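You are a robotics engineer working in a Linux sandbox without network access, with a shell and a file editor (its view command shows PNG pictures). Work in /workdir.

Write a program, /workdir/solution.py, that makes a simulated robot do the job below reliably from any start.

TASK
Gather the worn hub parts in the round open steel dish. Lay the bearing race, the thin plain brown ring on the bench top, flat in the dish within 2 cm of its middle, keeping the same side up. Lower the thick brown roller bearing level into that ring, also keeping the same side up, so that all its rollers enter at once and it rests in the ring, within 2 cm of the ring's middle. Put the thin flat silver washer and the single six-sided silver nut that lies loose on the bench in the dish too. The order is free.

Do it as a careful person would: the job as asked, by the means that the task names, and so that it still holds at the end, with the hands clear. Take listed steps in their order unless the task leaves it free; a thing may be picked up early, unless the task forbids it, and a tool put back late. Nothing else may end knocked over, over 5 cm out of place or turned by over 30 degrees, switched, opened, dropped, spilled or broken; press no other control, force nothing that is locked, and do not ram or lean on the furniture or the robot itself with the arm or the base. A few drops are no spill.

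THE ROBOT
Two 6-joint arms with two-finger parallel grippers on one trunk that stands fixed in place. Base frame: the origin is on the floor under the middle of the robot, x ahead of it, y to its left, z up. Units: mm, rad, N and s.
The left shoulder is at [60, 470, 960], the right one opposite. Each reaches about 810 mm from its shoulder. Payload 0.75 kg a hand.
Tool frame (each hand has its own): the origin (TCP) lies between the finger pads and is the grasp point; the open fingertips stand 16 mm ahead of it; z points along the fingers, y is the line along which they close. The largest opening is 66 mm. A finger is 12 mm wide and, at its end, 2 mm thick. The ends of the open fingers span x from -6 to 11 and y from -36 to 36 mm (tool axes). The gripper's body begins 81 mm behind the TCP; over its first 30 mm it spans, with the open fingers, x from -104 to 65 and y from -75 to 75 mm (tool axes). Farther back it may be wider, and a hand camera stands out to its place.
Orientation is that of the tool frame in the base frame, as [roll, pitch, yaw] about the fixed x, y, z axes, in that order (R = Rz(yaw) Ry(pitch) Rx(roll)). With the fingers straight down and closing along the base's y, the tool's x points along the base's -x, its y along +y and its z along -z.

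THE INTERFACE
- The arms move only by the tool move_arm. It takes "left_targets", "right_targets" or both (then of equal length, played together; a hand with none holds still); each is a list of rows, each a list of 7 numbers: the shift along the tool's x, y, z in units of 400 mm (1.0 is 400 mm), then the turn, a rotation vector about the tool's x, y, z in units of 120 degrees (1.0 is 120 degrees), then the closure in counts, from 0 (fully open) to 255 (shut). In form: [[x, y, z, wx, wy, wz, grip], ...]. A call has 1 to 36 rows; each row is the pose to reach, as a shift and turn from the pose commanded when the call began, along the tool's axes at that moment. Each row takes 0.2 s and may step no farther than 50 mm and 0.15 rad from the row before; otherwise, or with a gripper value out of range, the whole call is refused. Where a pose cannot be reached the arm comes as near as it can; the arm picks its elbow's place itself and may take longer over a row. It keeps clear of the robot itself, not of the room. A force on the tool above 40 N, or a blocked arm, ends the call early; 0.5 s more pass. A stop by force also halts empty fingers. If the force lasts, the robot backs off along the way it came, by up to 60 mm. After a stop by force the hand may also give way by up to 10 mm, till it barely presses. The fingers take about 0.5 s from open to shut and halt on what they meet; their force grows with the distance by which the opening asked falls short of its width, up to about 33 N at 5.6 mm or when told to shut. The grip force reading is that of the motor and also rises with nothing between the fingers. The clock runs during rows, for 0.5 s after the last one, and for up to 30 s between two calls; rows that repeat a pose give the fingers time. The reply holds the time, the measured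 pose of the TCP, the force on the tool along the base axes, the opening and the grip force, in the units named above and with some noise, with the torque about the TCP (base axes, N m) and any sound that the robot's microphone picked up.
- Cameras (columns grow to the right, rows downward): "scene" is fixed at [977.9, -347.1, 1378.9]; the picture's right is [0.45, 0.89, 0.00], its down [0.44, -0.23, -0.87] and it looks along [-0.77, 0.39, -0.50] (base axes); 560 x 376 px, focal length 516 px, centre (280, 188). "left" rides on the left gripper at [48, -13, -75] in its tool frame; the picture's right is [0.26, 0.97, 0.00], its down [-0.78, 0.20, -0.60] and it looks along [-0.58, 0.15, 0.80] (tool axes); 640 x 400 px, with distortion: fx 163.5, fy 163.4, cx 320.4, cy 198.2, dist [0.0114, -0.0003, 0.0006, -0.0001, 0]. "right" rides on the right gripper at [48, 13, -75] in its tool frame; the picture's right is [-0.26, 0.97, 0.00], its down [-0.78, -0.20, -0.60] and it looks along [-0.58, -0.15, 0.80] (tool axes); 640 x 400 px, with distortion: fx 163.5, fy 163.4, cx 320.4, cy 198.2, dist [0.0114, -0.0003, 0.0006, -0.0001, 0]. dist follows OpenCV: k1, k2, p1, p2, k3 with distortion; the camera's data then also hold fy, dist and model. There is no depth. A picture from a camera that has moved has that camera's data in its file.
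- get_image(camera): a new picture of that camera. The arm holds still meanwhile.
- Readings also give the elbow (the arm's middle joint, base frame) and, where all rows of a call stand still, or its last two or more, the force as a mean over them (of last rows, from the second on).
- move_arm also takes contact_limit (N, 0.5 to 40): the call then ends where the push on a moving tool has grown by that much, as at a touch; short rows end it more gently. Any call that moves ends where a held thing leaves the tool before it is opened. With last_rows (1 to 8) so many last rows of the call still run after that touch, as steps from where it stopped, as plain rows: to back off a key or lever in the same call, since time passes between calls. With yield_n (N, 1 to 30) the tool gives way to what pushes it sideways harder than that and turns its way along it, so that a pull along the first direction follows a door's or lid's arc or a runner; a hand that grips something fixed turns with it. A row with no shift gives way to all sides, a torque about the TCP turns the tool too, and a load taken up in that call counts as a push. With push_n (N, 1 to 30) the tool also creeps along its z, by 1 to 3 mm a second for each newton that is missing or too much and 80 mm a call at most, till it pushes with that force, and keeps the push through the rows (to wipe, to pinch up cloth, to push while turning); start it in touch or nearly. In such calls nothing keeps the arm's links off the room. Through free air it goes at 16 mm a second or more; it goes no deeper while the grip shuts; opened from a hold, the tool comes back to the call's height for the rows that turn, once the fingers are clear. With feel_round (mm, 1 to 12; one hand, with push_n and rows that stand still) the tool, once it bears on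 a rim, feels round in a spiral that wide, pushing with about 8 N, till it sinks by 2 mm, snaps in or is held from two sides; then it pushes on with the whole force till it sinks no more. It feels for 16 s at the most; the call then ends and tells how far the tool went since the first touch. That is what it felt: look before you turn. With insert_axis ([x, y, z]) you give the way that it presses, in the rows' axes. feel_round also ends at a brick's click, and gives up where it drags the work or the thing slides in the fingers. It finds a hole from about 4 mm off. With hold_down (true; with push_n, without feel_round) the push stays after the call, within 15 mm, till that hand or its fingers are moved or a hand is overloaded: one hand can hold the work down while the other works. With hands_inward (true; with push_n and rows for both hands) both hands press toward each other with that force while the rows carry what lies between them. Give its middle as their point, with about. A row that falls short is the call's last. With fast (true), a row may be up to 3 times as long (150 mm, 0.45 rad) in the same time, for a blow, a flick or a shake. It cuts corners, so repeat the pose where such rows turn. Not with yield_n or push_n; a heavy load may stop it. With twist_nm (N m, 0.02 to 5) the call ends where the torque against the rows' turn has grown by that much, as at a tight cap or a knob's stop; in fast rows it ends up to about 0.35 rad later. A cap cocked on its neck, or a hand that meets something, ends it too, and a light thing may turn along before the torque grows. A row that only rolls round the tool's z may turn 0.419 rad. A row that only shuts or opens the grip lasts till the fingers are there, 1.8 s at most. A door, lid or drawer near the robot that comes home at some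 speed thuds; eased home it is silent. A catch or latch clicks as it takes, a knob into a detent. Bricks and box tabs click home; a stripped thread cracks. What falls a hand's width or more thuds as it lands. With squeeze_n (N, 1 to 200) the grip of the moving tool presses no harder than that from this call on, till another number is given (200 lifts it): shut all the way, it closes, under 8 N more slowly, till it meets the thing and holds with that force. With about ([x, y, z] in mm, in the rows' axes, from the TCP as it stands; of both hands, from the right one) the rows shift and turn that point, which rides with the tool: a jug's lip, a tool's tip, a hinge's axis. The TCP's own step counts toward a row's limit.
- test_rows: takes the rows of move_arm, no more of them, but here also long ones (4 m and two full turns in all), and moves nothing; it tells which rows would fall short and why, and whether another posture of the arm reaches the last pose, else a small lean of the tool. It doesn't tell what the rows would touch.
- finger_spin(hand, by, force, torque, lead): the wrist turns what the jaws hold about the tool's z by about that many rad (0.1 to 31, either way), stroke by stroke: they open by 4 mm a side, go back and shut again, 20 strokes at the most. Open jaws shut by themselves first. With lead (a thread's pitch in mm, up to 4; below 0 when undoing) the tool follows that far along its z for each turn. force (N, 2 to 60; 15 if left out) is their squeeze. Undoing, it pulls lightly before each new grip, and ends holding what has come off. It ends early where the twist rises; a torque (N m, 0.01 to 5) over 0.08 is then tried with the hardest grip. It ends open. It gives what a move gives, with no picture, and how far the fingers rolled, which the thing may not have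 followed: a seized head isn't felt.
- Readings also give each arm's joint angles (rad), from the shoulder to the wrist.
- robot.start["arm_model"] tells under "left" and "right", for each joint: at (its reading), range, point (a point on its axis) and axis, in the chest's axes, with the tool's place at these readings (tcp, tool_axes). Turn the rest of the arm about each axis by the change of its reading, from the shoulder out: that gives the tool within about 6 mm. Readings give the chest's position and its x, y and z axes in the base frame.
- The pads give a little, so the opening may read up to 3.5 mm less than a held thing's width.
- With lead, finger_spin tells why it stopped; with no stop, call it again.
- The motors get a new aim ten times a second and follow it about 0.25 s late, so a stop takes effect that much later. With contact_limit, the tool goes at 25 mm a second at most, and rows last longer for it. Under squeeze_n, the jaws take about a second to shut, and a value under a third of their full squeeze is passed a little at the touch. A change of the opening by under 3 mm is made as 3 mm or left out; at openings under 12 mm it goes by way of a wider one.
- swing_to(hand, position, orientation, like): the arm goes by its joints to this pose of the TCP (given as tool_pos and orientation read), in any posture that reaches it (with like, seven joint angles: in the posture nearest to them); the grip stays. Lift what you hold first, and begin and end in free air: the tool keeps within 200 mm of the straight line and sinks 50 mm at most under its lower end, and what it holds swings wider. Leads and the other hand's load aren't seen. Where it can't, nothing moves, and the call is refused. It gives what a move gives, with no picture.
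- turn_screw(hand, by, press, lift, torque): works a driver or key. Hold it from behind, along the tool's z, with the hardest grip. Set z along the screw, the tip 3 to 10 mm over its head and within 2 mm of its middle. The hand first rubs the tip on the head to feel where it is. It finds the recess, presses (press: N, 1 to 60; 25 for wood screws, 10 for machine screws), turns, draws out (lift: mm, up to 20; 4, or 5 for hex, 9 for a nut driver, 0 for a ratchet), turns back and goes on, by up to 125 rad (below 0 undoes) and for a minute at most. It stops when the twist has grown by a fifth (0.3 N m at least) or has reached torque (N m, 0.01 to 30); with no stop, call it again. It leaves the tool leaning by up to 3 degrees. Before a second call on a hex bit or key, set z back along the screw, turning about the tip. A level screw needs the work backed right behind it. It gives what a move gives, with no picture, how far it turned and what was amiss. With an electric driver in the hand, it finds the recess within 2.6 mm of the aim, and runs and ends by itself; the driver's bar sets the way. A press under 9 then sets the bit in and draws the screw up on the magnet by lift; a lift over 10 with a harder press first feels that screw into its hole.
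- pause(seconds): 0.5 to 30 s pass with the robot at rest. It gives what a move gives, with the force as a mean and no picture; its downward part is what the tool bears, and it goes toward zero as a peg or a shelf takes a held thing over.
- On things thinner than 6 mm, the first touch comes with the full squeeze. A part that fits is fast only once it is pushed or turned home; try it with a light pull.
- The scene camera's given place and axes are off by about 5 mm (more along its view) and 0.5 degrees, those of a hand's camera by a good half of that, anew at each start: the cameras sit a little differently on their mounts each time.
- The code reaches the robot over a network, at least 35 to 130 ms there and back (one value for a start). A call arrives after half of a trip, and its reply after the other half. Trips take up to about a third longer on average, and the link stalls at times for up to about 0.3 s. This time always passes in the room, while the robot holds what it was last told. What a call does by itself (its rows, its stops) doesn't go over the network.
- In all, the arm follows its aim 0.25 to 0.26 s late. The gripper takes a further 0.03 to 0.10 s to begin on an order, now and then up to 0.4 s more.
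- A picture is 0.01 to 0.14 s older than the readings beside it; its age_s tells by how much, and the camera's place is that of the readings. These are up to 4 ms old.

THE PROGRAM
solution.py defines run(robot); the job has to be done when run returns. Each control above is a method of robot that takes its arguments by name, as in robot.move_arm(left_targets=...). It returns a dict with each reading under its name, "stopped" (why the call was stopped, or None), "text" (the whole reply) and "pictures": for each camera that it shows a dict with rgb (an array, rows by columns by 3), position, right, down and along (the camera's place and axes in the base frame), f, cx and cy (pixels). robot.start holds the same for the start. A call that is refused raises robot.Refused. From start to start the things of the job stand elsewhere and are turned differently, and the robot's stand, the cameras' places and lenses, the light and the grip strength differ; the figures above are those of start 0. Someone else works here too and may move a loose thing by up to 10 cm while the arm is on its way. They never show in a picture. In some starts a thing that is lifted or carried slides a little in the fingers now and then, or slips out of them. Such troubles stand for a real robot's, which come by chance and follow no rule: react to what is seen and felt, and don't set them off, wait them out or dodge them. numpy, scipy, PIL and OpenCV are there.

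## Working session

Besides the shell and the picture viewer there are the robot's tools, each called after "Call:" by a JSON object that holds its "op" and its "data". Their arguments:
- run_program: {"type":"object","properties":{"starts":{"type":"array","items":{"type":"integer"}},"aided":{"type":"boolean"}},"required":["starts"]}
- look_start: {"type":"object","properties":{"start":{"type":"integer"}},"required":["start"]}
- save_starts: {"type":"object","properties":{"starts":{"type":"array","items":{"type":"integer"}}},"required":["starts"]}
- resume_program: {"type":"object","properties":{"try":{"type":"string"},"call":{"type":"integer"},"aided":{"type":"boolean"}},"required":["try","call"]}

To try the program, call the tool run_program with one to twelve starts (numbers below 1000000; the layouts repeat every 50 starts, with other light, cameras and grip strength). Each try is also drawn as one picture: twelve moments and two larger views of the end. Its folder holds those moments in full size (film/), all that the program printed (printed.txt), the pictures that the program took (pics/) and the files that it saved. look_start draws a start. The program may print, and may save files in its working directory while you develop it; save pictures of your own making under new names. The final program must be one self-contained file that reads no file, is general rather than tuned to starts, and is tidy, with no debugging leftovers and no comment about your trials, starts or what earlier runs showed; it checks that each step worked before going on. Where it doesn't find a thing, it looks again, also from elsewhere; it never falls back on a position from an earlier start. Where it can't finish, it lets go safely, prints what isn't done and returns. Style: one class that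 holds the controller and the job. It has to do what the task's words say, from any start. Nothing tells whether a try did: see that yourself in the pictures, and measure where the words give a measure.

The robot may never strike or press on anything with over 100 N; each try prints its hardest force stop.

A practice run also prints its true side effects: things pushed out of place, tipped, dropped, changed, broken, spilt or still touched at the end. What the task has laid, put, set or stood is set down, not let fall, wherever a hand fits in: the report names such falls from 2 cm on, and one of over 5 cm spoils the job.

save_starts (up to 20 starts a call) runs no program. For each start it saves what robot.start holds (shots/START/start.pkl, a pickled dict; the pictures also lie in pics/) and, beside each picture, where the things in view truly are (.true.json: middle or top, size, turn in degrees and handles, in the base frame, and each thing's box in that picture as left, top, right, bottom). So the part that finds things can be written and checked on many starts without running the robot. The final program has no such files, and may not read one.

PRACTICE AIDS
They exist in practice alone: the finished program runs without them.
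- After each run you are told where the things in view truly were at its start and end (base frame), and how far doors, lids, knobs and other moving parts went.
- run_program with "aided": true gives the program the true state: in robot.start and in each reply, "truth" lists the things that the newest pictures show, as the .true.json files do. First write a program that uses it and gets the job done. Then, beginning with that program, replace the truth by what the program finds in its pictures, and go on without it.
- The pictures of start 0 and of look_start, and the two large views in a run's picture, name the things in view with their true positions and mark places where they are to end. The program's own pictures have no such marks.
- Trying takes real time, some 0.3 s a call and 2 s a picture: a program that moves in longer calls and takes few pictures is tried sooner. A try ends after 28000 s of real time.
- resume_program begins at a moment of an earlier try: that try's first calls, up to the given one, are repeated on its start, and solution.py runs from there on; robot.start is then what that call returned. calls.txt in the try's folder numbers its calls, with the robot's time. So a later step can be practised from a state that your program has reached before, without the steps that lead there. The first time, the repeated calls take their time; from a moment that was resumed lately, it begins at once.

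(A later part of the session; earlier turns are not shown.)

```bash
cd /workdir && sed -n 760,1195p core.py; cat devlog.py inject.py
```

```text
    def neighbours(self, name, ground):
        """The other things on this ground; the race and the bearing don't count for each other."""
        return {other: pose for other, pose in self.poses.items()
                if other != name != "dish" and self.ground_of(other) == ground
                and {name, other} != {"bearing", "race"}}

    def unhidden(self, view, name, ground):
        """The view without what the other known things cover of this ground."""
        mask = view.mask.copy()
        if ground == FLOOR:
            mask &= outline(view, THINGS["dish"], self.poses["dish"], [THINGS["dish"].height], 0)
        for other, pose in self.neighbours(name, ground).items():
            mask &= ~outline(view, THINGS[other], pose, [0, THINGS[other].height], 0.5)
        return SimpleNamespace(**{**vars(view), "mask": mask})

    def resting_places(self, name, middle, reach, ground):
        """A grid of places round a point where a thing's foot could stand."""
        thing, reach = THINGS[name], np.broadcast_to(reach, 2)
        step = 1.0 if reach[0] < 15 else 1.6 if name in SMALL else 2.2
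        feet = plane_grid(middle[:2] - reach, (2 * reach / step + 1).astype(int), step, ground)
        feet = feet.reshape(-1, 3).astype(float)
        if ground == FLOOR:
            feet = feet[apart(feet, self.poses["dish"].p) < FLOOR_RADIUS + 6 - thing.radius]
        else:
            feet = feet[map_coordinates(self.clutter, (feet[:, :2] - MAP_CORNER).T, order=0, cval=1) == 0]
        return feet + np.outer(self.in_race(name, feet), UP * SEAT)

    def find(self, name, views, middle, reach, ground, tumbled=False):
        """Score and pose of a thing within reach of a point: level, or also tilted if tumbled."""
        thing, feet = THINGS[name], self.resting_places(name, middle, reach, ground)
        views, options = [self.unhidden(view, name, ground) for view in views], [(LEVEL, feet, 0.0)]
        if tumbled:
            others = {other: pose for other, pose in self.poses.items() if other != name}
            options += [(tilt, places, 0.05) for tilt, places in propped(thing, feet, others)]
        if tumbled and name == "nut":
            options += [(turn(hinge * np.pi / 2), feet + UP * 9.5, 0.05) for hinge in circle(12)]
        score, pose = best_pose(thing, views, options)
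        if pose is not None:
            score, pose = refine(thing, views, pose, loose=slope_of(pose) > 1)
            score -= 0.05 * (slope_of(pose) > 1)
            log("find", name, reach, score, pose.p, slope_of(pose))
        return score, pose

    def in_sight(self, name, views):
        (p, R), ground = self.poses[name], self.ground_of(name)
        views = [self.unhidden(view, name, ground) for view in views]
        return edge_score(THINGS[name], views, p[None], R, 24)[1][0] > 0.35

    def track(self, name, views, closely=False):
        """Look for a thing where it was and, if it has gone, round about; True if it is seen."""
        last, ground = self.poses[name], self.ground_of(name)
        if not (closely or name == "dish" or self.in_sight(name, views)):
            return False
        lay_level = slope_of(last) < 1 and last.p[2] < ground + SEAT + 1
        score, pose = self.find(name, views, last.p, 7, ground, closely or not lay_level)
        if score < CLEAR and self.in_sight(name, views):
            for other_ground in {ground, BENCH}:
                far_score, far = self.find(name, views, last.p, 125, other_ground)
                if far_score > max(CLEAR + 0.06, score + 0.15):
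                    score, pose = far_score, far
        if name == "dish" and score > CLEAR and apart(pose.p, last.p) > 6:
            for other in list(filter(self.inside, ORDER)):
                self.poses[other] = Pose(self.poses[other].p + pose.p - last.p, self.poses[other].R)
        if score > (FAINT if closely else CLEAR):
            self.poses[name] = pose
        if not self.inside(name):
            self.set_down.discard(name)
        return score > FAINT

    def track_all(self, views, target):
        """Bring all known things up to date; True if the target is seen."""
        seen = {name: self.track(name, views, closely=name == target != "dish")
                for name in THINGS if name in self.poses}
        return seen.get(target, False)

    def measure_grip(self, name, view, grip):
        """The grip as the hand's camera shows it; the part is then masked out of the view."""
        thing, tool = THINGS[name], self.pose(view.camera)
        R = tool.R @ grip.R.T
        part = Pose(tool.p - R @ grip.p, R)
        if name not in SMALL:
            steps = np.arange(-10.5, 11, 1.5)
            shifts = np.stack(np.meshgrid(steps, [-1.5, 0, 1.5], steps), -1).reshape(-1, 3)
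            tops = part.p + R[:, 2] * thing.height + shifts @ R.T
            options = []
            for roll in (-0.1, 0, 0.1):
                for pitch in np.arange(-4, 5) * 0.12:
                    tilt = R @ turn([roll, pitch, 0])
                    penalty = 0.008 * np.linalg.norm(shifts, axis=1) + 0.2 * np.hypot(roll, pitch)
                    options.append((tilt, tops - tilt[:, 2] * thing.height, penalty))
            score, seen = refine(thing, [view], best_pose(thing, [view], options)[1], loose=True)
            log("grip", name, score, R.T @ (seen.p - part.p), np.degrees(turn_of(R.T @ seen.R)))
            if score > CLEAR:
                part = seen
        view.mask &= ~outline(view, thing, part, [0, thing.height], 1.5)
        return Pose(part.R.T @ (tool.p - part.p), part.R.T @ tool.R)

    def scene_view(self):
        view = self.snap("scene")
        view.p, view.R = self.keys[0].p, self.keys[0].R
        return view

    def view_of(self, point, skew):
        """Look at a point of the bench from above and a little aside, with the nearer hand."""
        hand = min(HANDS, key=lambda h: apart(point, self.arms[h].shoulder) - 120 * (h == self.active))
        way = (point - self.arms[hand].shoulder)[:2]
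        lean = np.interp(np.linalg.norm(way), (450, 750), (0.05, 0.6))
        R = leaning(np.arctan2(way[1], way[0]) + skew, lean)
        self.travel(hand, Pose(np.r_[point[:2] - 110 * R[:2, 2] - 25 * way / np.linalg.norm(way), 1040], R))
        return self.look(hand)

    def hunt(self, name, around=None):
        """Look for a lost thing: round where it was, in the dish, then all over the bench."""
        self.poses.pop(name, None)
        self.set_down.discard(name)
        grounds = (BENCH, FLOOR) if "dish" in self.poses else (BENCH,)
        stations = [] if around is None else [around]
        stations += [self.poses["dish"].p] if "dish" in self.poses else []
        stations += [np.array([x, y, BENCH]) for y in (-60, -320, 180) for x in (330.0, 540.0)]
        best = CLEAR - 0.1, None
        for point in stations:
            views = [self.view_of(point, skew) for skew in (0.4, -0.4)]
            self.track_all(views, None)
            for tumbled in (False, name != "dish"):
                finds = [self.find(name, views, point, 140, ground, tumbled) for ground in grounds]
                best = max([best] + finds, key=lambda found: found[0])
                if best[0] > SURE:
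                    break
            if best[0] > SURE:
                break
        if best[1] is not None:
            self.poses[name] = best[1]
        return name in self.poses

    # ---- planning ----

    def goals(self, name, among=ORDER):
        """Poses in the dish where the part may be set down among the others, each with a cost."""
        if name == "bearing":
            return [(Pose(self.poses["race"].p + UP * SEAT, LEVEL), 0.0)]
        others = {n: self.poses[n].p for n in among if n != name and self.inside(n)}
        places, costs = places_in_dish(name, np.r_[self.poses["dish"].p[:2], FLOOR], others)
        return [(Pose(places[k], LEVEL), costs[k]) for k in np.argsort(costs)]

    def spare_goals(self, name):
        """Places on the bench that parts were taken from, the better the nearer to both hands."""
        others = {n: pose for n, pose in self.poses.items() if n != name}
        return [(Pose(p, LEVEL), abs(p[1]) / 20) for p in self.free_places
                if clearance(p + circle(12) * THINGS[name].radius, others) > 12]

    def stance(self, hand, name, goals, grip, opening, rise):
        """The cheapest way for a hand with this grip to have the part at one of the goals."""
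        arm, best = self.arms[hand], SimpleNamespace(cost=np.inf)
        points = hand_points(hand, THINGS[name].held[0], opening)
        others = {n: pose for n, pose in self.poses.items() if n != name}
        if goals and self.in_race(name, goals[0][0].p):
            del others["race"]
        for goal, extra in goals:
            toward = np.arctan2(*(goal.p - arm.shoulder)[1::-1])
            for skew in SKEWS:
                cost = extra + 2.5 * skew ** 2 + 1.5 * np.arccos(-grip.R[2, 2])
                if cost >= best.cost:
                    break
                p, R = holding(goal, toward + skew, grip)
                cost += max(strain(arm, p, R), strain(arm, p + UP * rise, R))
                cost += sum(6 for q, S in self.failed_stances
                            if apart(p, q) < 20 and np.linalg.norm(turn_of(R.T @ S)) < 0.3)
                if cost < best.cost:
                    gap = clearance(p + points @ R.T, others)
                    cost += (max(0, 9 - gap) / 2) ** 2 + TOO_TIGHT * (gap < 1.5)
                if cost < best.cost:
                    best = SimpleNamespace(cost=cost, hand=hand, goal=goal, grip=grip,
                                           heading=toward + skew, tool=Pose(p, R))
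        return best

    def lying(self, name):
        """A part's pose for gripping: upright for a nut on its side, clear of the race for a bearing."""
        p, R = self.poses[name]
        if slope_of(self.poses[name]) > 60:
            return Pose(p + R[:, 2] * THINGS[name].height / 2 - UP * THINGS[name].radius, LEVEL)
        return Pose(p + UP * 1.5 * self.in_race(name, p), R)

    def plan(self, name, goals):
        """The cheapest pair of stances, at the part and at a goal, with its cost."""
        thing, best = THINGS[name], (np.inf, None, None)
        rise = 44 if self.inside(name) else 30
        for hand in HANDS:
            for side in thing.sides:
                grips = [grip_on(thing, lean, side) for lean in LEANS]
                picks = [self.stance(hand, name, [(self.lying(name), 0)], grip, thing.opening, rise)
                         for grip in grips]
                if min(pick.cost for pick in picks) == np.inf:
                    continue
                puts = [self.stance(hand, name, goals, grip, thing.release, 40) for grip in grips]
                for lean, pick in zip(LEANS, picks):
                    for other_lean, put in zip(LEANS, puts):
                        cost = pick.cost + put.cost
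                        if name == "washer":
                            cost += 4 * abs(lean - other_lean) + 8 * lean ** 2
                        if cost < best[0] and (name == "washer" or lean == other_lean):
                            best = cost, pick, put
        log("plan", name, best[0], best[1] and (best[1].hand, np.degrees(np.arccos([-best[1].grip.R[2, 2], -best[2].grip.R[2, 2]])), "%.1f %.1f" % (best[1].cost, best[2].cost)))
        return best

    # ---- handling ----

    def within_reach(self, hand, pose):
        """The pose, drawn in toward the shoulder as far as the arm needs."""
        arm = self.arms[hand]
        wrist = pose.p - arm.hand_length * pose.R[:, 2] - arm.shoulder
        out, room = np.hypot(*wrist[:2]), np.sqrt(max(580 ** 2 - wrist[2] ** 2, 200 ** 2))
        return Pose(pose.p - np.r_[wrist[:2], 0] * max(0, 1 - room / out), pose.R)

    def travel(self, hand, pose):
        """Take an empty hand to a pose above everything, with the other one out of the way."""
        if self.active not in (None, hand):
            self.park(self.active)
        self.active = hand
        for _ in range(3):
            if self.follow(hand, [self.within_reach(hand, pose)], step=25.0):
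                return

    def back_off(self, hand):
        """Draw the hand up and back from the work, and open it."""
        p, R = self.pose(hand)
        up = np.r_[p[:2], max(p[2], min(p[2] + 36, CARRY + 16))]
        away = self.within_reach(hand, Pose(up + UP * 14 - 60 * R[:, 2], R))
        if not self.follow(hand, [(up, R), away], step=12.0):
            self.follow(hand, [away], step=12.0)
        self.set_fingers(hand, OPEN)

    def bear_down(self, hand, lowest, step=3.0):
        """Lower the hand step by step until it no longer sinks, or is down to the given height."""
        p, R = self.pose(hand)
        while p[2] > lowest:
            self.follow(hand, [(p - UP * step, R)], free=False)
            height = self.pose(hand).p[2]
            if height > p[2] - 0.4 * step:
                break
            p = np.r_[p[:2], height]

    def let_go(self, hand, opening):
        """Open the fingers, first lowering whatever is still between them until it bears."""
        if self.arms[hand].closure == 255 and self.width(hand) > 1.5:
            self.bear_down(hand, BENCH + 18, step=7.0)
        self.set_fingers(hand, max(opening, self.width(hand) + 5))

    def holds(self, hand, name):
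        least, most = THINGS[name].held
        return self.arms[hand].closure == 255 and least < self.width(hand) < most

    def undisturbed(self, before):
        return all(apart(self.poses[name].p, p) < 8 and self.poses[name].R[:, 2] @ R[:, 2] > 0.99
                   for name, (p, R) in before.items())

    def pick(self, name, stance):
        """Close in on a part, looking at it twice, and grip it; True if it is held."""
        thing, hand, before = THINGS[name], stance.hand, dict(self.poses)
        p, R = stance.tool
        self.travel(hand, Pose(np.r_[p[:2], max(p[2] + 30, CARRY)] - 60 * R[:, 2], R))
        for close in (False, True):
            if close:
                self.settle(hand, p + UP * 28, R, across=2.5, upright=5)
            seen = self.track_all([self.look(hand)], name)
            if not seen or not self.undisturbed(before):
                if close:
                    self.back_off(hand)
                if not seen:
                    self.hunt(name, around=self.poses[name].p)
                return False
            p, R = holding(self.lying(name), stance.heading, stance.grip)
        self.set_fingers(hand, thing.opening)
        above = p + UP * 4 * (name == "washer")
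        self.follow(hand, [(above, R)], step=8.0)
        if self.pose(hand).p[2] < above[2] + 7:
            self.settle(hand, above, R, across=1.6, upright=1.8, tries=4)
            if name == "washer":
                self.follow(hand, [(p - UP * 4, R)], step=3.0, free=False)
            self.set_fingers(hand, 0)
            log("closed", self.width(hand), self.reply[hand + "_grip_force"], self.pose(hand).p - p)
            if self.holds(hand, name):
                return True
            self.set_fingers(hand, thing.opening)
        self.failed_stances.append(Pose(p, R))
        self.back_off(hand)
        self.hunt(name, around=self.poses[name].p)
        return False

    def carry(self, hand, stance):
        """Lift the held part and bring it over its goal, rising to clear the dish's rim."""
        (p, R), (end, end_R) = self.pose(hand), stance.tool
        top = end[2] - stance.goal.p[2] + CARRY
        low = np.r_[p[:2], max(p[2], top - CARRY + BENCH + 30)]
        over = np.r_[end[:2], top]
        share = max(0.0, 1 - 200 / (apart(over, p) + 1))
        between = np.r_[(p + share * (over - p))[:2], top], R @ turn(share * turn_of(R.T @ end_R))
        return self.follow(hand, ([(low, R)] if share > 0.1 else []) + [between, (over, end_R)], step=15.0)

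    def lower(self, name, stance, come_what_may):
        """From over its goal, look, aim and lower the held part; True once it stands there."""
        hand, to_dish = stance.hand, stance.goal.p[2] > BENCH + 5
        for close in (False, True):
            if not self.holds(hand, name):
                return False
            view, before = self.look(hand), dict(self.poses)
            stance.grip = self.measure_grip(name, view, stance.grip)
            if to_dish and name == "bearing":
                seen = self.track_all([view], "race")
                stance.goal = self.goals(name)[0][0]
            else:
                seen = self.track_all([view], "dish") or self.track("dish", [self.scene_view()])
            p, R = holding(stance.goal, stance.heading, stance.grip)
            ready = self.undisturbed(before) and strain(self.arms[hand], p, R) < np.inf
            if not (come_what_may or ready and (seen or close or not to_dish)):
                return False
            if not close:
                self.settle(hand, p + UP * (CARRY - stance.goal.p[2]), R, across=3.5, upright=8)
                self.settle(hand, p + UP * (15 if name == "bearing" else 8), R, across=1.6, upright=3.5)
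        if name == "bearing":
            self.settle(hand, p + UP * 11, R, across=0.9, upright=2.5)
        elif apart(self.pose(hand).p, p) > 2.5:
            self.settle(hand, np.r_[p[:2], self.pose(hand).p[2]], R, across=1.6, upright=3.5)
        self.follow(hand, [(p - UP * 2.5, R)], step=4.0, free=False)
        log("before", self.pose(hand).p - p)
        self.bear_down(hand, p[2] - 6)
        log("down", self.pose(hand).p - p)
        return self.holds(hand, name) and (come_what_may or self.pose(hand).p[2] < p[2] + 6.5)

    def put(self, name, stance):
        """Set the held part down at its goal, or else on the bench; False if it is lost."""
        thing, hand = THINGS[name], stance.hand
        for attempt in range(6):
            self.carry(hand, stance)
            if self.lower(name, stance, come_what_may=attempt == 5):
                self.set_fingers(hand, max(thing.release, self.width(hand) + 5))
                self.poses[name] = Pose(np.r_[stance.goal.p[:2], min(stance.goal.p[2], FLOOR)], LEVEL)
                return True
            if not self.holds(hand, name):
                break
            again = self.stance(hand, name, self.goals(name), stance.grip, thing.release, 40)
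            if again.cost > TOO_TIGHT or attempt > 2:
                again = self.stance(hand, name, self.spare_goals(name), stance.grip, thing.release, 40)
            stance = again if again.cost < np.inf else stance
        self.let_go(hand, thing.release)
        return False

    def confirm(self, name, hand):
        """Whether a part is seen where it was set down; the bearing's seat takes two views."""
        views = [self.look(hand)]
        if name != "bearing" and self.track_all(views, name):
            return True
        for skew in (0.4, -0.4):
            views.append(self.view_of(self.poses[name].p, skew))
            if self.track_all(views, name):
                return True
        return False

    def move(self, name, aside):
        """One try at taking a part to its place, or aside to where it can be gripped anew."""
        cost, pick, put = self.plan(name, [] if aside else self.goals(name))
        if cost > TOO_TIGHT and not aside and self.lies_well(name):
            self.set_down.add(name)
            return
        if cost > TOO_TIGHT:
            relay = self.plan(name, self.spare_goals(name))
            if relay[0] < cost - 30 and apart(relay[2].goal.p, self.poses[name].p) > 30:
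                cost, pick, put = relay
        if pick is None or not self.pick(name, pick):
            return
        if not self.inside(name):
            self.free_places.append(np.r_[self.poses[name].p[:2], BENCH])
        del self.poses[name]
        self.set_down.discard(name)
        placed = self.put(name, put)
        last = self.pose(pick.hand).p
        self.back_off(pick.hand)
        found = placed and self.confirm(name, pick.hand) or self.hunt(name, around=last)
        if placed and found and self.inside(name):
            self.set_down.add(name)

    def seated(self):
        pose = self.poses.get("bearing")
        return (pose is not None and self.in_race("bearing", pose.p)
                and slope_of(pose) < 6 and pose.p[2] < FLOOR + SEAT + 4)

    def lies_well(self, name):
        """Whether a part lies as it should; a small one also has to leave room for the race."""
        if not self.inside(name):
            return False
        pose = self.poses[name]
        if name == "race":
            middle, most = (self.poses["bearing"].p, 18.5) if self.seated() else (pose.p, 16.0)
            return slope_of(pose) < 4 and apart(middle, self.poses["dish"].p) < most
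        if name == "bearing":
            return self.seated() and self.lies_well("race")
        so_far = SMALL[:SMALL.index(name) + 1]
        return self.inside("race") or any(cost < 7 for _, cost in self.goals("race", so_far))

    def missing(self):
        return [name for name in ORDER if not (name in self.set_down and self.lies_well(name))]

    def gather(self):
        views = self.survey()
        for name in THINGS:
            score, pose = self.find(name, views, WORK_MIDDLE, WORK_REACH, BENCH)
            if score > CLEAR:
                self.poses[name] = pose
        tries = Counter()
        while "dish" in self.poses or self.hunt("dish"):
            missing = self.missing()
            due = [name for name in missing
                   if tries[name] < 12 and (name != "bearing" or "race" not in missing)]
            if not due:
                break
            name = due[0]
            tries[name] += 1
            aside = name == "race" and self.inside("bearing")
            log("=====", "bearing" if aside else name, tries[name], aside)
            if name in self.poses:
                self.move("bearing" if aside else name, aside)
            elif not self.hunt(name):
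                tries[name] += 5

    def run(self):
        try:
            self.gather()
        except self.robot.Refused as refusal:
            print("The robot refused a move:", refusal)
            if self.active:
                self.let_go(self.active, 0)
                self.back_off(self.active)
        if self.active:
            self.park(self.active)
        missing = self.missing()
        print("Not in place: " + ", ".join(missing) if missing else "All parts are in the dish.")


import pickle, time
np.set_printoptions(precision=1, suppress=True, linewidth=200)
VIEWS = []; CUR = ['']
def slim(v):
    return {k: x for k, x in vars(v).items() if k not in ('grain', 'valid', 'detail', 'field')}
def truth(robot_reply, name):
    for t in robot_reply.get('truth', []):
        if t['name'] == name: return np.array(t['centre'])
class Spy:
    def __init__(s, robot): s.r = robot; s.start = robot.start; s.Refused = robot.Refused; s.truth = {t['name']: t for t in robot.start.get('truth', [])}; s.n = 0
    def __getattr__(s, name):
        def call(**kw):
            r = getattr(s.r, name)(**kw); s.n += 1
            for t in r.get('truth', []): s.truth[t['name']] = t
            if r['stopped']: print('   STOP', s.n, name, r['stopped'])
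            for k in r:
                if 'sound' in k or 'heard' in k: print('   SOUND', s.n, k, r[k])
            return r
        return call
_snap = Gatherer.snap
def snap(self, camera):
    v = _snap(self, camera); v.call = self.robot.n; v.mounts = {h: self.arms[h].mount for h in HANDS}; v.poses = {k: tuple(x) for k, x in self.poses.items()}; v.tag = ' '.join([f.name for f in __import__('traceback').extract_stack() if f.name in ('survey', 'pick', 'put', 'hunt', 'move', 'confirm')][-1:] + [CUR[0]]); v.truth = {k: dict(t) for k, t in self.robot.truth.items()}; VIEWS.append(v)
    if len(VIEWS) > 9: VIEWS[-3] = SimpleNamespace(**slim(VIEWS[-3]))
    return v
Gatherer.snap = snap
def _report(self, hand, what, p1, R1):
    p, R = self.pose(hand); arm = self.arms[hand]
    print('  %3d t%.0f' % (self.robot.n, self.reply['time_s']), hand[0], what, p1, 'err', p - p1, np.degrees(turn_of(R @ R1.T)), 'el %.2f' % self.angles(hand)[2], 'F', np.round(self.reply[hand + '_wrist_force']).astype(int), 'w', self.width(hand), self.reply[hand + '_grip_force'], np.round(1000 * arm.lags[:, 1:3].T).astype(int).tolist())
_follow = Gatherer.follow
def follow(self, hand, poses, *a, **kw):
    r = _follow(self, hand, poses, *a, **kw); _report(self, hand, 'to', *poses[-1]); return r
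Gatherer.follow = follow
_nudge = Gatherer.nudge
def nudge(self, hand, p, R, *a, **kw):
    r = _nudge(self, hand, p, R, *a, **kw); _report(self, hand, 'nu', p, R); return r
Gatherer.nudge = nudge
_look = Gatherer.look
def look(self, hand, *a, **kw):
    t = time.process_time(); v = _look(self, hand, *a, **kw); arm = self.arms[hand]
    print('  %3d look' % self.robot.n, hand[0], 'sup', v.support, 'shift', arm.shift, 'twist', np.degrees(turn_of(arm.twist)), 'cpu %.1f' % (time.process_time() - t)); return v
Gatherer.look = look
def dump():
    pickle.dump([slim(v) for v in VIEWS], open('views.pkl', 'wb'))

def log(*a):
    if a[0] == '=====': CUR[0] = a[1]
    print('      ', *[('%.2f' % x if isinstance(x, (float, np.floating)) else x) for x in a])
def run(robot):
    import builtins, traceback; out = open('out.txt', 'w'); _p = builtins.print; builtins.print = lambda *a, **k: _p(*a, file=out, flush=True)
    g = Gatherer(Spy(robot))
    try:
        g.run()
    except Exception:
        _p(traceback.format_exc()); print(traceback.format_exc())
    finally:
        dump(); builtins.print = _p; _p(open('out.txt').read().splitlines()[-1])

FULL = dict(dish='parts dish', race='worn bearing race', bearing='used outer wheel bearing', washer='flat washer', nut='large hex nut')
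_hunt = Gatherer.hunt
def hunt(self, name, around=None):
    r = _hunt(self, name, around); t = self.robot.truth.get(FULL[name], {})
    print('   HUNT', name, self.poses[name].p if r else None, '%.0f' % slope_of(self.poses[name]) if r else '', 'TRUE', t.get('centre'), t.get('tilt'), t.get('foot_top_z')); return r
Gatherer.hunt = hunt


_carry = Gatherer.carry
_rng = np.random.default_rng()
DROPS = Counter(washer=1, nut=1, race=1, bearing=1)
def carry(self, hand, stance):
    name = CUR[0]
    if DROPS[name] > 0 and stance.goal.p[2] > BENCH + 5 and self.holds(hand, name):
        DROPS[name] -= 1
        p = self.pose(hand).p; d = (p - stance.tool.p) * [1, 1, 0]; n = np.linalg.norm(d)
        off = d / (n + 1e-6) * min(n, _rng.uniform(0, 85)) + np.r_[_rng.normal(0, 3, 2), 0]
        _carry(self, hand, SimpleNamespace(tool=Pose(stance.tool.p + off, stance.tool.R), goal=stance.goal))
        print('   INJECT', name, off, 'from dish', apart(stance.goal.p + off, self.poses['dish'].p))
        self.set_fingers(hand, self.width(hand) + 9); self.set_fingers(hand, 0)
        return False
    return _carry(self, hand, stance)
Gatherer.carry = carry
```

```bash
cd /workdir && cat core.py devlog.py > solution.py && cp core.py tools/core_v5.py && cat tools/ev.py && cat tools/lg.sh
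```

```text
import sys,glob,pickle,numpy as np,re
NAMES=dict(dish='parts dish',race='worn bearing race',bearing='used outer wheel bearing',washer='flat washer',nut='large hex nut')
for run in sorted(sum([glob.glob('/workdir/runs/%s*'%a) for a in sys.argv[1:]],[])):
    try: V=pickle.load(open(run+'/views.pkl','rb'))
    except Exception: print(run,'no views'); continue
    out=open(run+'/out.txt').read()
    t=V[-1]['truth']; s=''
    if t:
        d=np.array(t[NAMES['dish']]['centre']); r=np.array(t[NAMES['race']]['centre'])
        for n in list(NAMES)[1:]:
            c=np.array(t[NAMES[n]]['centre'])
            s+=' %s d%.0f r%.0f z%.0f t%s |'%(n,np.linalg.norm((c-d)[:2]),np.linalg.norm((c-r)[:2]),c[2],t[NAMES[n]]['tilt'])
    print(run.split('/')[-1],s,''.join(m[0] for m in re.findall(r'===== (\w+)',out)),'slips',out.count('left the tool'),'stops',out.count('STOP')-out.count('left the tool'),'hunts',sum('hunt' in v['tag'] for v in V)//2,out.splitlines()[-1][:30])
#!/bin/bash
# lg.sh RUN : compact log, finds of the current target only
awk '/=====/{cur=$2} /look/{next} /find/{ if($2!=cur && !($3>10 && $4>0.5)) next } {print}' /workdir/runs/$1/out.txt | sed 's/ \[\[.*//; s/  */ /g' | tail -n +9
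```

Call:
{"op": "run_program", "data": {"starts": [50,55,59,65,70,74,76,54], "aided": true}}

```text
start 50: the program ran to its end; ended at 218 s after 128 calls; force stops 0; side effects: dish was pushed out of place; picture: runs/018_start50/film.png
truly, at the start (base frame, mm): worn bearing race middle [333.0, 105.0, 907.0], turned -114.0 degrees; dish top [530.0, -3.0, 914.0], turned 25.0 degrees; used outer wheel bearing middle [338.0, -158.0, 908.0], turned -13.0 degrees; flat washer middle [385.0, 13.0, 901.0], turned 57.0 degrees; parts dish middle [530.0, -3.0, 921.0], turned 25.0 degrees; large hex nut middle [370.0, -100.0, 905.0], turned -90.0 degrees; hand ratchet middle [550.0, 318.0, 910.0], turned -90.0 degrees; grease brush middle [399.0, 463.0, 904.0], turned -89.0 degrees
truly, at the end (base frame, mm): worn bearing race middle [582.0, 39.0, 921.0], turned -152.0 degrees; dish top [586.0, 38.0, 914.0], turned 20.0 degrees; used outer wheel bearing middle [582.0, 39.0, 926.0], turned 14.0 degrees; flat washer middle [632.0, 48.0, 915.0], turned 33.0 degrees; parts dish middle [586.0, 38.0, 921.0], turned 20.0 degrees; large hex nut middle [619.0, 2.0, 919.0], turned -112.0 degrees; hand ratchet middle [550.0, 318.0, 910.0], turned -90.0 degrees; short socket middle [610.0, -495.0, 917.0], turned -139.0 degrees; short socket middle [618.0, -474.0, 918.0], turned -35.0 degrees; short socket middle [604.0, -516.0, 917.0], turned -107.0 degrees; short socket middle [624.0, -450.0, 918.0], turned -109.0 degrees; short socket middle [633.0, -424.0, 918.0], turned -105.0 degrees; short socket middle [641.0, -396.0, 918.0], turned -103.0 degrees; socket tray middle [654.0, -418.0, 919.0], turned -105.0 degrees; deep socket middle [668.0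, -442.0, 935.0], turned -85.0 degrees; cordless ratchet reverse lever middle [676.0, 419.0, 929.0], turned to -30.0 degrees (shut -30.0, open 30.0)
truly, parts that move: hand ratchet reverse lever turns from -30 (shut) to 30 (open) degrees: -30 at the start, -30 to -30 on the way, -30 at the end; hand ratchet drive square turns from 0 (shut) to 360 (open) degrees: -0 at the start, -0 to -0 on the way, -0 at the end; cordless ratchet trigger slides from 0 (shut) to 4 (open) mm: -0 at the start, -0 to -0 on the way, -0 at the end; cordless ratchet reverse lever turns from -30 (shut) to 30 (open) degrees: -30 at the start, -30 to -30 on the way, -30 at the end; cordless ratchet drive square turns from 0 (shut) to 360 (open) degrees: 0 at the start, 0 to 0 on the way, 0 at the end; universal joint head turns from -28 (shut) to 28 (open) degrees: 13 at the start, 13 to 13 on the way, 13 at the end
All parts are in the dish.

start 55: the program ran to its end; ended at 198 s after 114 calls; force stops 0; side effects: none; picture: runs/018_start55/film.png
truly, at the start (base frame, mm): worn bearing race middle [468.0, 108.0, 907.0], turned -122.0 degrees; dish top [457.0, -48.0, 914.0], turned 83.0 degrees; used outer wheel bearing middle [355.0, -248.0, 908.0], turned 155.0 degrees; flat washer middle [316.0, 82.0, 901.0], turned 87.0 degrees; parts dish middle [457.0, -48.0, 921.0], turned 83.0 degrees; large hex nut middle [320.0, -100.0, 905.0], turned -90.0 degrees; hand ratchet middle [500.0, 318.0, 910.0], turned -90.0 degrees; battery pack middle [630.0, 199.0, 921.0], turned 97.0 degrees
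truly, at the end (base frame, mm): worn bearing race middle [470.0, -52.0, 921.0], turned -91.0 degrees; dish top [457.0, -48.0, 914.0], turned 84.0 degrees; used outer wheel bearing middle [470.0, -51.0, 927.0], turned 165.0 degrees; flat washer middle [416.0, -69.0, 915.0], turned 46.0 degrees; parts dish middle [457.0, -48.0, 921.0], turned 84.0 degrees; large hex nut middle [457.0, 3.0, 919.0], turned -28.0 degrees; short socket middle [568.0, -474.0, 918.0], turned -35.0 degrees; short socket middle [560.0, -495.0, 917.0], turned -139.0 degrees; short socket middle [575.0, -450.0, 918.0], turned -109.0 degrees; short socket middle [554.0, -516.0, 917.0], turned -107.0 degrees; short socket middle [583.0, -424.0, 918.0], turned -105.0 degrees; short socket middle [591.0, -396.0, 918.0], turned -103.0 degrees; deep socket middle [619.0, -442.0, 935.0], turned -85.0 degrees; socket tray middle [604.0, -418.0, 919.0], turned -105.0 degrees; deep socket middle [628.0, -415.0, 935.0], turned -113.0 degrees; deep socket middle [636.0, -388.0, 935.0], turned -83.0 degrees
truly, parts that move: universal joint head turns from -28 (shut) to 28 (open) degrees: 13 at the start, 13 to 13 on the way, 13 at the end; hand ratchet drive square turns from 0 (shut) to 360 (open) degrees: -0 at the start, -0 to -0 on the way, -0 at the end; cordless ratchet trigger slides from 0 (shut) to 4 (open) mm: -0 at the start, -0 to -0 on the way, -0 at the end; hand ratchet reverse lever turns from -30 (shut) to 30 (open) degrees: -30 at the start, -30 to -30 on the way, -30 at the end; cordless ratchet reverse lever turns from -30 (shut) to 30 (open) degrees: -30 at the start, -30 to -30 on the way, -30 at the end; cordless ratchet drive square turns from 0 (shut) to 360 (open) degrees: 0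 at the start, 0 to 0 on the way, 0 at the end
All parts are in the dish.

start 59: the program ran to its end; ended at 170 s after 107 calls; force stops 0; side effects: none; picture: runs/018_start59/film.png
truly, at the start (base frame, mm): worn bearing race middle [472.0, -30.0, 907.0], turned -122.0 degrees; dish top [426.0, -183.0, 914.0], turned 177.0 degrees; used outer wheel bearing middle [444.0, -315.0, 908.0], turned -64.0 degrees; flat washer middle [268.0, -96.0, 901.0], turned -47.0 degrees; parts dish middle [426.0, -183.0, 921.0], turned 177.0 degrees; large hex nut middle [320.0, -200.0, 905.0], turned -90.0 degrees; red shop rag middle [380.0, 529.0, 903.0], its own corners [[261.0, 644.0, 901.0], [266.0, 417.0, 901.0], [499.0, 418.0, 901.0], [500.0, 644.0, 901.0]], 97% lying open; grease brush middle [348.0, 363.0, 904.0], turned -89.0 degrees; hand ratchet drive square middle [500.0, 310.0, 921.0], turned to -0.0 degrees (shut 0.0, open 360.0); hub dust cap middle [560.0, 530.0, 920.0], turned -90.0 degrees; hand ratchet reverse lever middle [496.0, 281.0, 919.0], turned to -30.0 degrees (shut -30.0, open 30.0); hub dust cap middle [580.0, 620.0, 920.0], turned -90.0 degrees; hand ratchet middle [500.0, 218.0, 910.0], turned -90.0 degrees; cordless ratchet drive square middle [630.0, 350.0, 931.0], turned to 0.0 degrees (shut 0.0, open 360.0)
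truly, at the end (base frame, mm): worn bearing race middle [423.0, -167.0, 921.0], turned -127.0 degrees; used outer wheel bearing middle [424.0, -167.0, 927.0], turned -88.0 degrees; parts dish middle [426.0, -183.0, 921.0], turned 177.0 degrees; grease brush middle [348.0, 363.0, 904.0], turned -89.0 degrees; red shop rag middle [380.0, 529.0, 903.0], its own corners [[261.0, 644.0, 901.0], [266.0, 417.0, 901.0], [499.0, 418.0, 901.0], [500.0, 644.0, 901.0]], 97% lying open; hand ratchet drive square middle [500.0, 310.0, 921.0], turned to -0.0 degrees (shut 0.0, open 360.0); hand ratchet reverse lever middle [496.0, 281.0, 919.0], turned to -30.0 degrees (shut -30.0, open 30.0); hand ratchet middle [500.0, 218.0, 910.0], turned -90.0 degrees; hub dust cap middle [560.0, 530.0, 920.0], turned -90.0 degrees; short socket middle [591.0, -496.0, 918.0], turned -103.0 degrees; short socket middle [583.0, -524.0, 918.0], turned -105.0 degrees; cordless ratchet drive square middle [630.0, 350.0, 931.0], turned to 0.0 degrees (shut 0.0, open 360.0); cordless ratchet reverse lever middle [626.0, 319.0, 929.0], turned to -30.0 degrees (shut -30.0, open 30.0); socket tray middle [604.0, -518.0, 919.0], turned -105.0 degrees; deep socket middle [636.0, -488.0, 935.0], turned -83.0 degrees; deep socket middle [628.0, -515.0, 935.0], turned -113.0 degrees
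truly, parts that move: hand ratchet drive square turns from 0 (shut) to 360 (open) degrees: -0 at the start, -0 to -0 on the way, -0 at the end; hand ratchet reverse lever turns from -30 (shut) to 30 (open) degrees: -30 at the start, -30 to -30 on the way, -30 at the end; cordless ratchet drive square turns from 0 (shut) to 360 (open) degrees: 0 at the start, 0 to 0 on the way, 0 at the end; universal joint head turns from -28 (shut) to 28 (open) degrees: 13 at the start, 13 to 13 on the way, 13 at the end; cordless ratchet trigger slides from 0 (shut) to 4 (open) mm: -0 at the start, -0 to -0 on the way, -0 at the end; cordless ratchet reverse lever turns from -30 (shut) to 30 (open) degrees: -30 at the start, -30 to -30 on the way, -30 at the end
All parts are in the dish.

start 65: the program ran to its end; ended at 153 s after 89 calls; force stops 0; side effects: none; picture: runs/018_start65/film.png
truly, at the start (base frame, mm): worn bearing race middle [368.0, 6.0, 907.0], turned 158.0 degrees; dish top [473.0, -134.0, 914.0], turned -1.0 degrees; used outer wheel bearing middle [437.0, -310.0, 908.0], turned -34.0 degrees; flat washer middle [262.0, -14.0, 901.0], turned -70.0 degrees; parts dish middle [473.0, -134.0, 921.0], turned -1.0 degrees; large hex nut middle [320.0, -200.0, 905.0], turned -90.0 degrees; red shop rag middle [380.0, 529.0, 903.0], its own corners [[261.0, 644.0, 901.0], [266.0, 417.0, 901.0], [499.0, 418.0, 901.0], [500.0, 644.0, 901.0]], 97% lying open; grease brush middle [349.0, 363.0, 904.0], turned -89.0 degrees; hub dust cap middle [560.0, 530.0, 920.0], turned -90.0 degrees; hand ratchet drive square middle [500.0, 310.0, 921.0], turned to -0.0 degrees (shut 0.0, open 360.0); hand ratchet reverse lever middle [496.0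, 281.0, 919.0], turned to -30.0 degrees (shut -30.0, open 30.0); hub dust cap middle [580.0, 620.0, 920.0], turned -90.0 degrees; cordless ratchet drive square middle [630.0, 350.0, 931.0], turned to 0.0 degrees (shut 0.0, open 360.0); hand ratchet middle [500.0, 218.0, 910.0], turned -90.0 degrees; cordless ratchet middle [630.0, 239.0, 921.0], turned 100.0 degrees; cordless ratchet trigger middle [630.0, 190.0, 946.0], slid to -0.0 (shut 0.0, open 4.0)
truly, at the end (base frame, mm): worn bearing race middle [479.0, -125.0, 921.0], turned 146.0 degrees; dish top [473.0, -134.0, 914.0], turned -1.0 degrees; used outer wheel bearing middle [479.0, -125.0, 926.0], turned -17.0 degrees; flat washer middle [452.0, -173.0, 915.0], turned -79.0 degrees; parts dish middle [473.0, -134.0, 921.0], turned -1.0 degrees; large hex nut middle [429.0, -132.0, 919.0], turned -119.0 degrees; grease brush middle [349.0, 363.0, 904.0], turned -89.0 degrees; red shop rag middle [380.0, 529.0, 903.0], its own corners [[261.0, 644.0, 901.0], [266.0, 417.0, 901.0], [499.0, 418.0, 901.0], [500.0, 644.0, 901.0]], 97% lying open; hand ratchet drive square middle [500.0, 310.0, 921.0], turned to -0.0 degrees (shut 0.0, open 360.0); hand ratchet reverse lever middle [496.0, 281.0, 919.0], turned to -30.0 degrees (shut -30.0, open 30.0); hand ratchet middle [500.0, 218.0, 910.0], turned -90.0 degrees; hub dust cap middle [560.0, 530.0, 920.0], turned -90.0 degrees; short socket middle [591.0, -496.0, 918.0], turned -103.0 degrees; short socket middle [583.0, -524.0, 918.0], turned -105.0 degrees; cordless ratchet drive square middle [630.0, 350.0, 931.0], turned to 0.0 degrees (shut 0.0, open 360.0); cordless ratchet reverse lever middle [626.0, 319.0, 929.0], turned to -30.0 degrees (shut -30.0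, open 30.0)
truly, parts that move: hand ratchet drive square turns from 0 (shut) to 360 (open) degrees: -0 at the start, -0 to -0 on the way, -0 at the end; hand ratchet reverse lever turns from -30 (shut) to 30 (open) degrees: -30 at the start, -30 to -30 on the way, -30 at the end; cordless ratchet drive square turns from 0 (shut) to 360 (open) degrees: 0 at the start, 0 to 0 on the way, 0 at the end; cordless ratchet trigger slides from 0 (shut) to 4 (open) mm: -0 at the start, -0 to -0 on the way, -0 at the end; cordless ratchet reverse lever turns from -30 (shut) to 30 (open) degrees: -30 at the start, -30 to -30 on the way, -30 at the end
All parts are in the dish.

start 70: the program ran to its end; ended at 177 s after 109 calls; force stops 0; side effects: none; picture: runs/018_start70/film.png
truly, at the start (base frame, mm): worn bearing race middle [476.0, 4.0, 907.0], turned 131.0 degrees; dish top [473.0, -161.0, 914.0], turned 13.0 degrees; used outer wheel bearing middle [316.0, -354.0, 908.0], turned -68.0 degrees; flat washer middle [269.0, -192.0, 901.0], turned -48.0 degrees; parts dish middle [473.0, -161.0, 921.0], turned 13.0 degrees; large hex nut middle [320.0, -200.0, 905.0], turned -90.0 degrees; red shop rag middle [380.0, 529.0, 903.0], its own corners [[261.0, 644.0, 901.0], [266.0, 417.0, 901.0], [499.0, 418.0, 901.0], [500.0, 644.0, 901.0]], 97% lying open; grease brush middle [348.0, 363.0, 904.0], turned -89.0 degrees; hand ratchet drive square middle [500.0, 310.0, 921.0], turned to -0.0 degrees (shut 0.0, open 360.0); hub dust cap middle [560.0, 530.0, 920.0], turned -90.0 degrees; short socket middle [591.0, -496.0, 918.0], turned -103.0 degrees; short socket middle [583.0, -524.0, 918.0], turned -105.0 degrees; short socket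 middle [575.0, -550.0, 918.0], turned -109.0 degrees; short socket middle [568.0, -574.0, 918.0], turned -35.0 degrees; hub dust cap middle [580.0, 620.0, 920.0], turned -90.0 degrees; short socket middle [560.0, -595.0, 917.0], turned -139.0 degrees
truly, at the end (base frame, mm): worn bearing race middle [481.0, -167.0, 921.0], turned 114.0 degrees; dish top [473.0, -161.0, 914.0], turned 13.0 degrees; used outer wheel bearing middle [481.0, -167.0, 926.0], turned -59.0 degrees; flat washer middle [428.0, -159.0, 915.0], turned -108.0 degrees; parts dish middle [473.0, -161.0, 921.0], turned 13.0 degrees; large hex nut middle [497.0, -119.0, 919.0], turned -62.0 degrees; grease brush middle [348.0, 363.0, 904.0], turned -89.0 degrees; red shop rag middle [380.0, 529.0, 903.0], its own corners [[261.0, 644.0, 901.0], [266.0, 417.0, 901.0], [499.0, 418.0, 901.0], [500.0, 644.0, 901.0]], 97% lying open; hand ratchet drive square middle [500.0, 310.0, 921.0], turned to -0.0 degrees (shut 0.0, open 360.0); hand ratchet reverse lever middle [496.0, 281.0, 919.0], turned to -30.0 degrees (shut -30.0, open 30.0); hand ratchet middle [500.0, 218.0, 910.0], turned -90.0 degrees; hub dust cap middle [560.0, 530.0, 920.0], turned -90.0 degrees; short socket middle [591.0, -496.0, 918.0], turned -103.0 degrees; short socket middle [583.0, -524.0, 918.0], turned -105.0 degrees; cordless ratchet drive square middle [630.0, 350.0, 931.0], turned to 0.0 degrees (shut 0.0, open 360.0); cordless ratchet reverse lever middle [626.0, 319.0, 929.0], turned to -30.0 degrees (shut -30.0, open 30.0)
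truly, parts that move: hand ratchet drive square turns from 0 (shut) to 360 (open) degrees: -0 at the start, -0 to -0 on the way, -0 at the end; cordless ratchet drive square turns from 0 (shut) to 360 (open) degrees: 0 at the start, 0 to 0 on the way, 0 at the end; hand ratchet reverse lever turns from -30 (shut) to 30 (open) degrees: -30 at the start, -30 to -30 on the way, -30 at the end; cordless ratchet trigger slides from 0 (shut) to 4 (open) mm: -0 at the start, -0 to -0 on the way, -0 at the end; cordless ratchet reverse lever turns from -30 (shut) to 30 (open) degrees: -30 at the start, -30 to -30 on the way, -30 at the end
All parts are in the dish.

start 74: the program ran to its end; ended at 281 s after 175 calls; force stops 0; side effects: none; picture: runs/018_start74/film.png
truly, at the start (base frame, mm): worn bearing race middle [336.0, 118.0, 907.0], turned -88.0 degrees; dish top [489.0, 64.0, 914.0], turned -91.0 degrees; used outer wheel bearing middle [473.0, -174.0, 908.0], turned 58.0 degrees; flat washer middle [355.0, 188.0, 901.0], turned 30.0 degrees; parts dish middle [489.0, 64.0, 921.0], turned -91.0 degrees; large hex nut middle [370.0, 0.0, 905.0], turned -90.0 degrees; hand ratchet middle [550.0, 418.0, 910.0], turned -90.0 degrees; battery pack middle [680.0, 299.0, 921.0], turned 97.0 degrees
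truly, at the end (base frame, mm): worn bearing race middle [490.0, 56.0, 921.0], turned -87.0 degrees; dish top [489.0, 64.0, 914.0], turned -91.0 degrees; used outer wheel bearing middle [490.0, 56.0, 927.0], turned 113.0 degrees; flat washer middle [458.0, 96.0, 915.0], turned 4.0 degrees; parts dish middle [489.0, 64.0, 921.0], turned -91.0 degrees; large hex nut middle [535.0, 64.0, 919.0], turned -2.0 degrees; short socket middle [593.0, -456.0, 917.0], turned -111.0 degrees; short socket middle [599.0, -436.0, 917.0], turned -131.0 degrees; short socket middle [604.0, -416.0, 917.0], turned -107.0 degrees; short socket middle [610.0, -395.0, 917.0], turned -139.0 degrees; short socket middle [618.0, -374.0, 918.0], turned -35.0 degrees; short socket middle [625.0, -350.0, 918.0], turned -109.0 degrees; short socket middle [633.0, -324.0, 918.0], turned -105.0 degrees; short socket middle [641.0, -296.0, 918.0], turned -103.0 degrees; deep socket middle [669.0, -342.0, 935.0], turned -85.0 degrees; socket tray middle [654.0, -318.0, 919.0], turned -105.0 degrees
truly, parts that move: hand ratchet reverse lever turns from -30 (shut) to 30 (open) degrees: -30 at the start, -30 to -30 on the way, -30 at the end; cordless ratchet trigger slides from 0 (shut) to 4 (open) mm: -0 at the start, -0 to -0 on the way, -0 at the end; hand ratchet drive square turns from 0 (shut) to 360 (open) degrees: -0 at the start, -0 to -0 on the way, -0 at the end; universal joint head turns from -28 (shut) to 28 (open) degrees: 13 at the start, 13 to 13 on the way, 13 at the end
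All parts are in the dish.

start 76: the program ran to its end; ended at 163 s after 101 calls; force stops 0; side effects: none; picture: runs/018_start76/film.png
truly, at the start (base frame, mm): worn bearing race middle [385.0, 7.0, 907.0], turned -117.0 degrees; used outer wheel bearing middle [426.0, -260.0, 908.0], turned -18.0 degrees; flat washer middle [308.0, -90.0, 901.0], turned 72.0 degrees; parts dish middle [444.0, -131.0, 921.0], turned -4.0 degrees; large hex nut middle [320.0, -200.0, 905.0], turned -90.0 degrees; red shop rag middle [380.0, 529.0, 903.0], its own corners [[261.0, 644.0, 901.0], [266.0, 417.0, 901.0], [499.0, 418.0, 901.0], [500.0, 644.0, 901.0]], 97% lying open; grease brush middle [349.0, 363.0, 904.0], turned -89.0 degrees; hub dust cap middle [560.0, 530.0, 920.0], turned -90.0 degrees; hand ratchet drive square middle [500.0, 310.0, 921.0], turned to -0.0 degrees (shut 0.0, open 360.0); hand ratchet reverse lever middle [496.0, 281.0, 919.0], turned to -30.0 degrees (shut -30.0, open 30.0); hub dust cap middle [580.0, 620.0, 920.0], turned -90.0 degrees; cordless ratchet drive square middle [630.0, 350.0, 931.0], turned to 0.0 degrees (shut 0.0, open 360.0); hand ratchet middle [500.0, 218.0, 910.0], turned -90.0 degrees; cordless ratchet middle [630.0, 239.0, 921.0], turned 100.0 degrees; cordless ratchet trigger middle [630.0, 190.0, 946.0], slid to -0.0 (shut 0.0, open 4.0); short socket middle [591.0, -496.0, 918.0], turned -103.0 degrees
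truly, at the end (base frame, mm): worn bearing race middle [441.0, -119.0, 921.0], turned -142.0 degrees; dish top [444.0, -132.0, 914.0], turned -3.0 degrees; used outer wheel bearing middle [441.0, -119.0, 926.0], turned -1.0 degrees; parts dish middle [444.0, -132.0, 921.0], turned -3.0 degrees; large hex nut middle [495.0, -130.0, 919.0], turned -122.0 degrees; grease brush middle [349.0, 363.0, 904.0], turned -89.0 degrees; red shop rag middle [380.0, 529.0, 903.0], its own corners [[261.0, 644.0, 901.0], [266.0, 417.0, 901.0], [499.0, 418.0, 901.0], [500.0, 644.0, 901.0]], 97% lying open; hand ratchet drive square middle [500.0, 310.0, 921.0], turned to -0.0 degrees (shut 0.0, open 360.0); hand ratchet reverse lever middle [496.0, 281.0, 919.0], turned to -30.0 degrees (shut -30.0, open 30.0); hand ratchet middle [500.0, 218.0, 910.0], turned -90.0 degrees; hub dust cap middle [560.0, 530.0, 920.0], turned -90.0 degrees; short socket middle [591.0, -496.0, 918.0], turned -103.0 degrees; short socket middle [583.0, -524.0, 918.0], turned -105.0 degrees; cordless ratchet drive square middle [630.0, 350.0, 931.0], turned to 0.0 degrees (shut 0.0, open 360.0); cordless ratchet reverse lever middle [626.0, 319.0, 929.0], turned to -30.0 degrees (shut -30.0, open 30.0); socket tray middle [604.0, -518.0, 919.0], turned -105.0 degrees
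truly, parts that move: hand ratchet drive square turns from 0 (shut) to 360 (open) degrees: -0 at the start, -0 to -0 on the way, -0 at the end; hand ratchet reverse lever turns from -30 (shut) to 30 (open) degrees: -30 at the start, -30 to -30 on the way, -30 at the end; cordless ratchet drive square turns from 0 (shut) to 360 (open) degrees: 0 at the start, 0 to 0 on the way, 0 at the end; cordless ratchet trigger slides from 0 (shut) to 4 (open) mm: -0 at the start, -0 to -0 on the way, -0 at the end; cordless ratchet reverse lever turns from -30 (shut) to 30 (open) degrees: -30 at the start, -30 to -30 on the way, -30 at the end
All parts are in the dish.

start 54: the program ran to its end; ended at 163 s after 100 calls; force stops 0; side effects: none; picture: runs/018_start54/film.png
truly, at the start (base frame, mm): worn bearing race middle [500.0, 160.0, 907.0], turned -90.0 degrees; dish top [583.0, 12.0, 914.0], turned 116.0 degrees; used outer wheel bearing middle [532.0, -249.0, 908.0], turned -83.0 degrees; flat washer middle [386.0, 111.0, 901.0], turned -29.0 degrees; parts dish middle [583.0, 12.0, 921.0], turned 116.0 degrees; large hex nut middle [420.0, -50.0, 905.0], turned -90.0 degrees
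truly, at the end (base frame, mm): worn bearing race middle [585.0, 1.0, 921.0], turned -39.0 degrees; dish top [582.0, 12.0, 914.0], turned 114.0 degrees; used outer wheel bearing middle [585.0, 1.0, 927.0], turned -18.0 degrees; flat washer middle [551.0, 45.0, 915.0], turned -28.0 degrees; parts dish middle [582.0, 12.0, 921.0], turned 114.0 degrees; large hex nut middle [620.0, 35.0, 919.0], turned -16.0 degrees; hand ratchet middle [600.0, 368.0, 910.0], turned -90.0 degrees; short socket middle [654.0, -466.0, 917.0], turned -107.0 degrees; short socket middle [649.0, -486.0, 917.0], turned -131.0 degrees; short socket middle [643.0, -506.0, 917.0], turned -111.0 degrees; short socket middle [660.0, -445.0, 917.0], turned -139.0 degrees; short socket middle [668.0, -424.0, 918.0], turned -35.0 degrees; short socket middle [674.0, -400.0, 918.0], turned -109.0 degrees; short socket middle [683.0, -374.0, 918.0], turned -105.0 degrees; short socket middle [691.0, -346.0, 918.0], turned -103.0 degrees; socket tray middle [704.0, -368.0, 919.0], turned -105.0 degrees
truly, parts that move: cordless ratchet trigger slides from 0 (shut) to 4 (open) mm: -0 at the start, -0 to -0 on the way, -0 at the end; hand ratchet reverse lever turns from -30 (shut) to 30 (open) degrees: -30 at the start, -30 to -30 on the way, -30 at the end; hand ratchet drive square turns from 0 (shut) to 360 (open) degrees: -0 at the start, -0 to -0 on the way, -0 at the end; universal joint head turns from -28 (shut) to 28 (open) degrees: 13 at the start, 13 to 13 on the way, 13 at the end
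All parts are in the dish.
```

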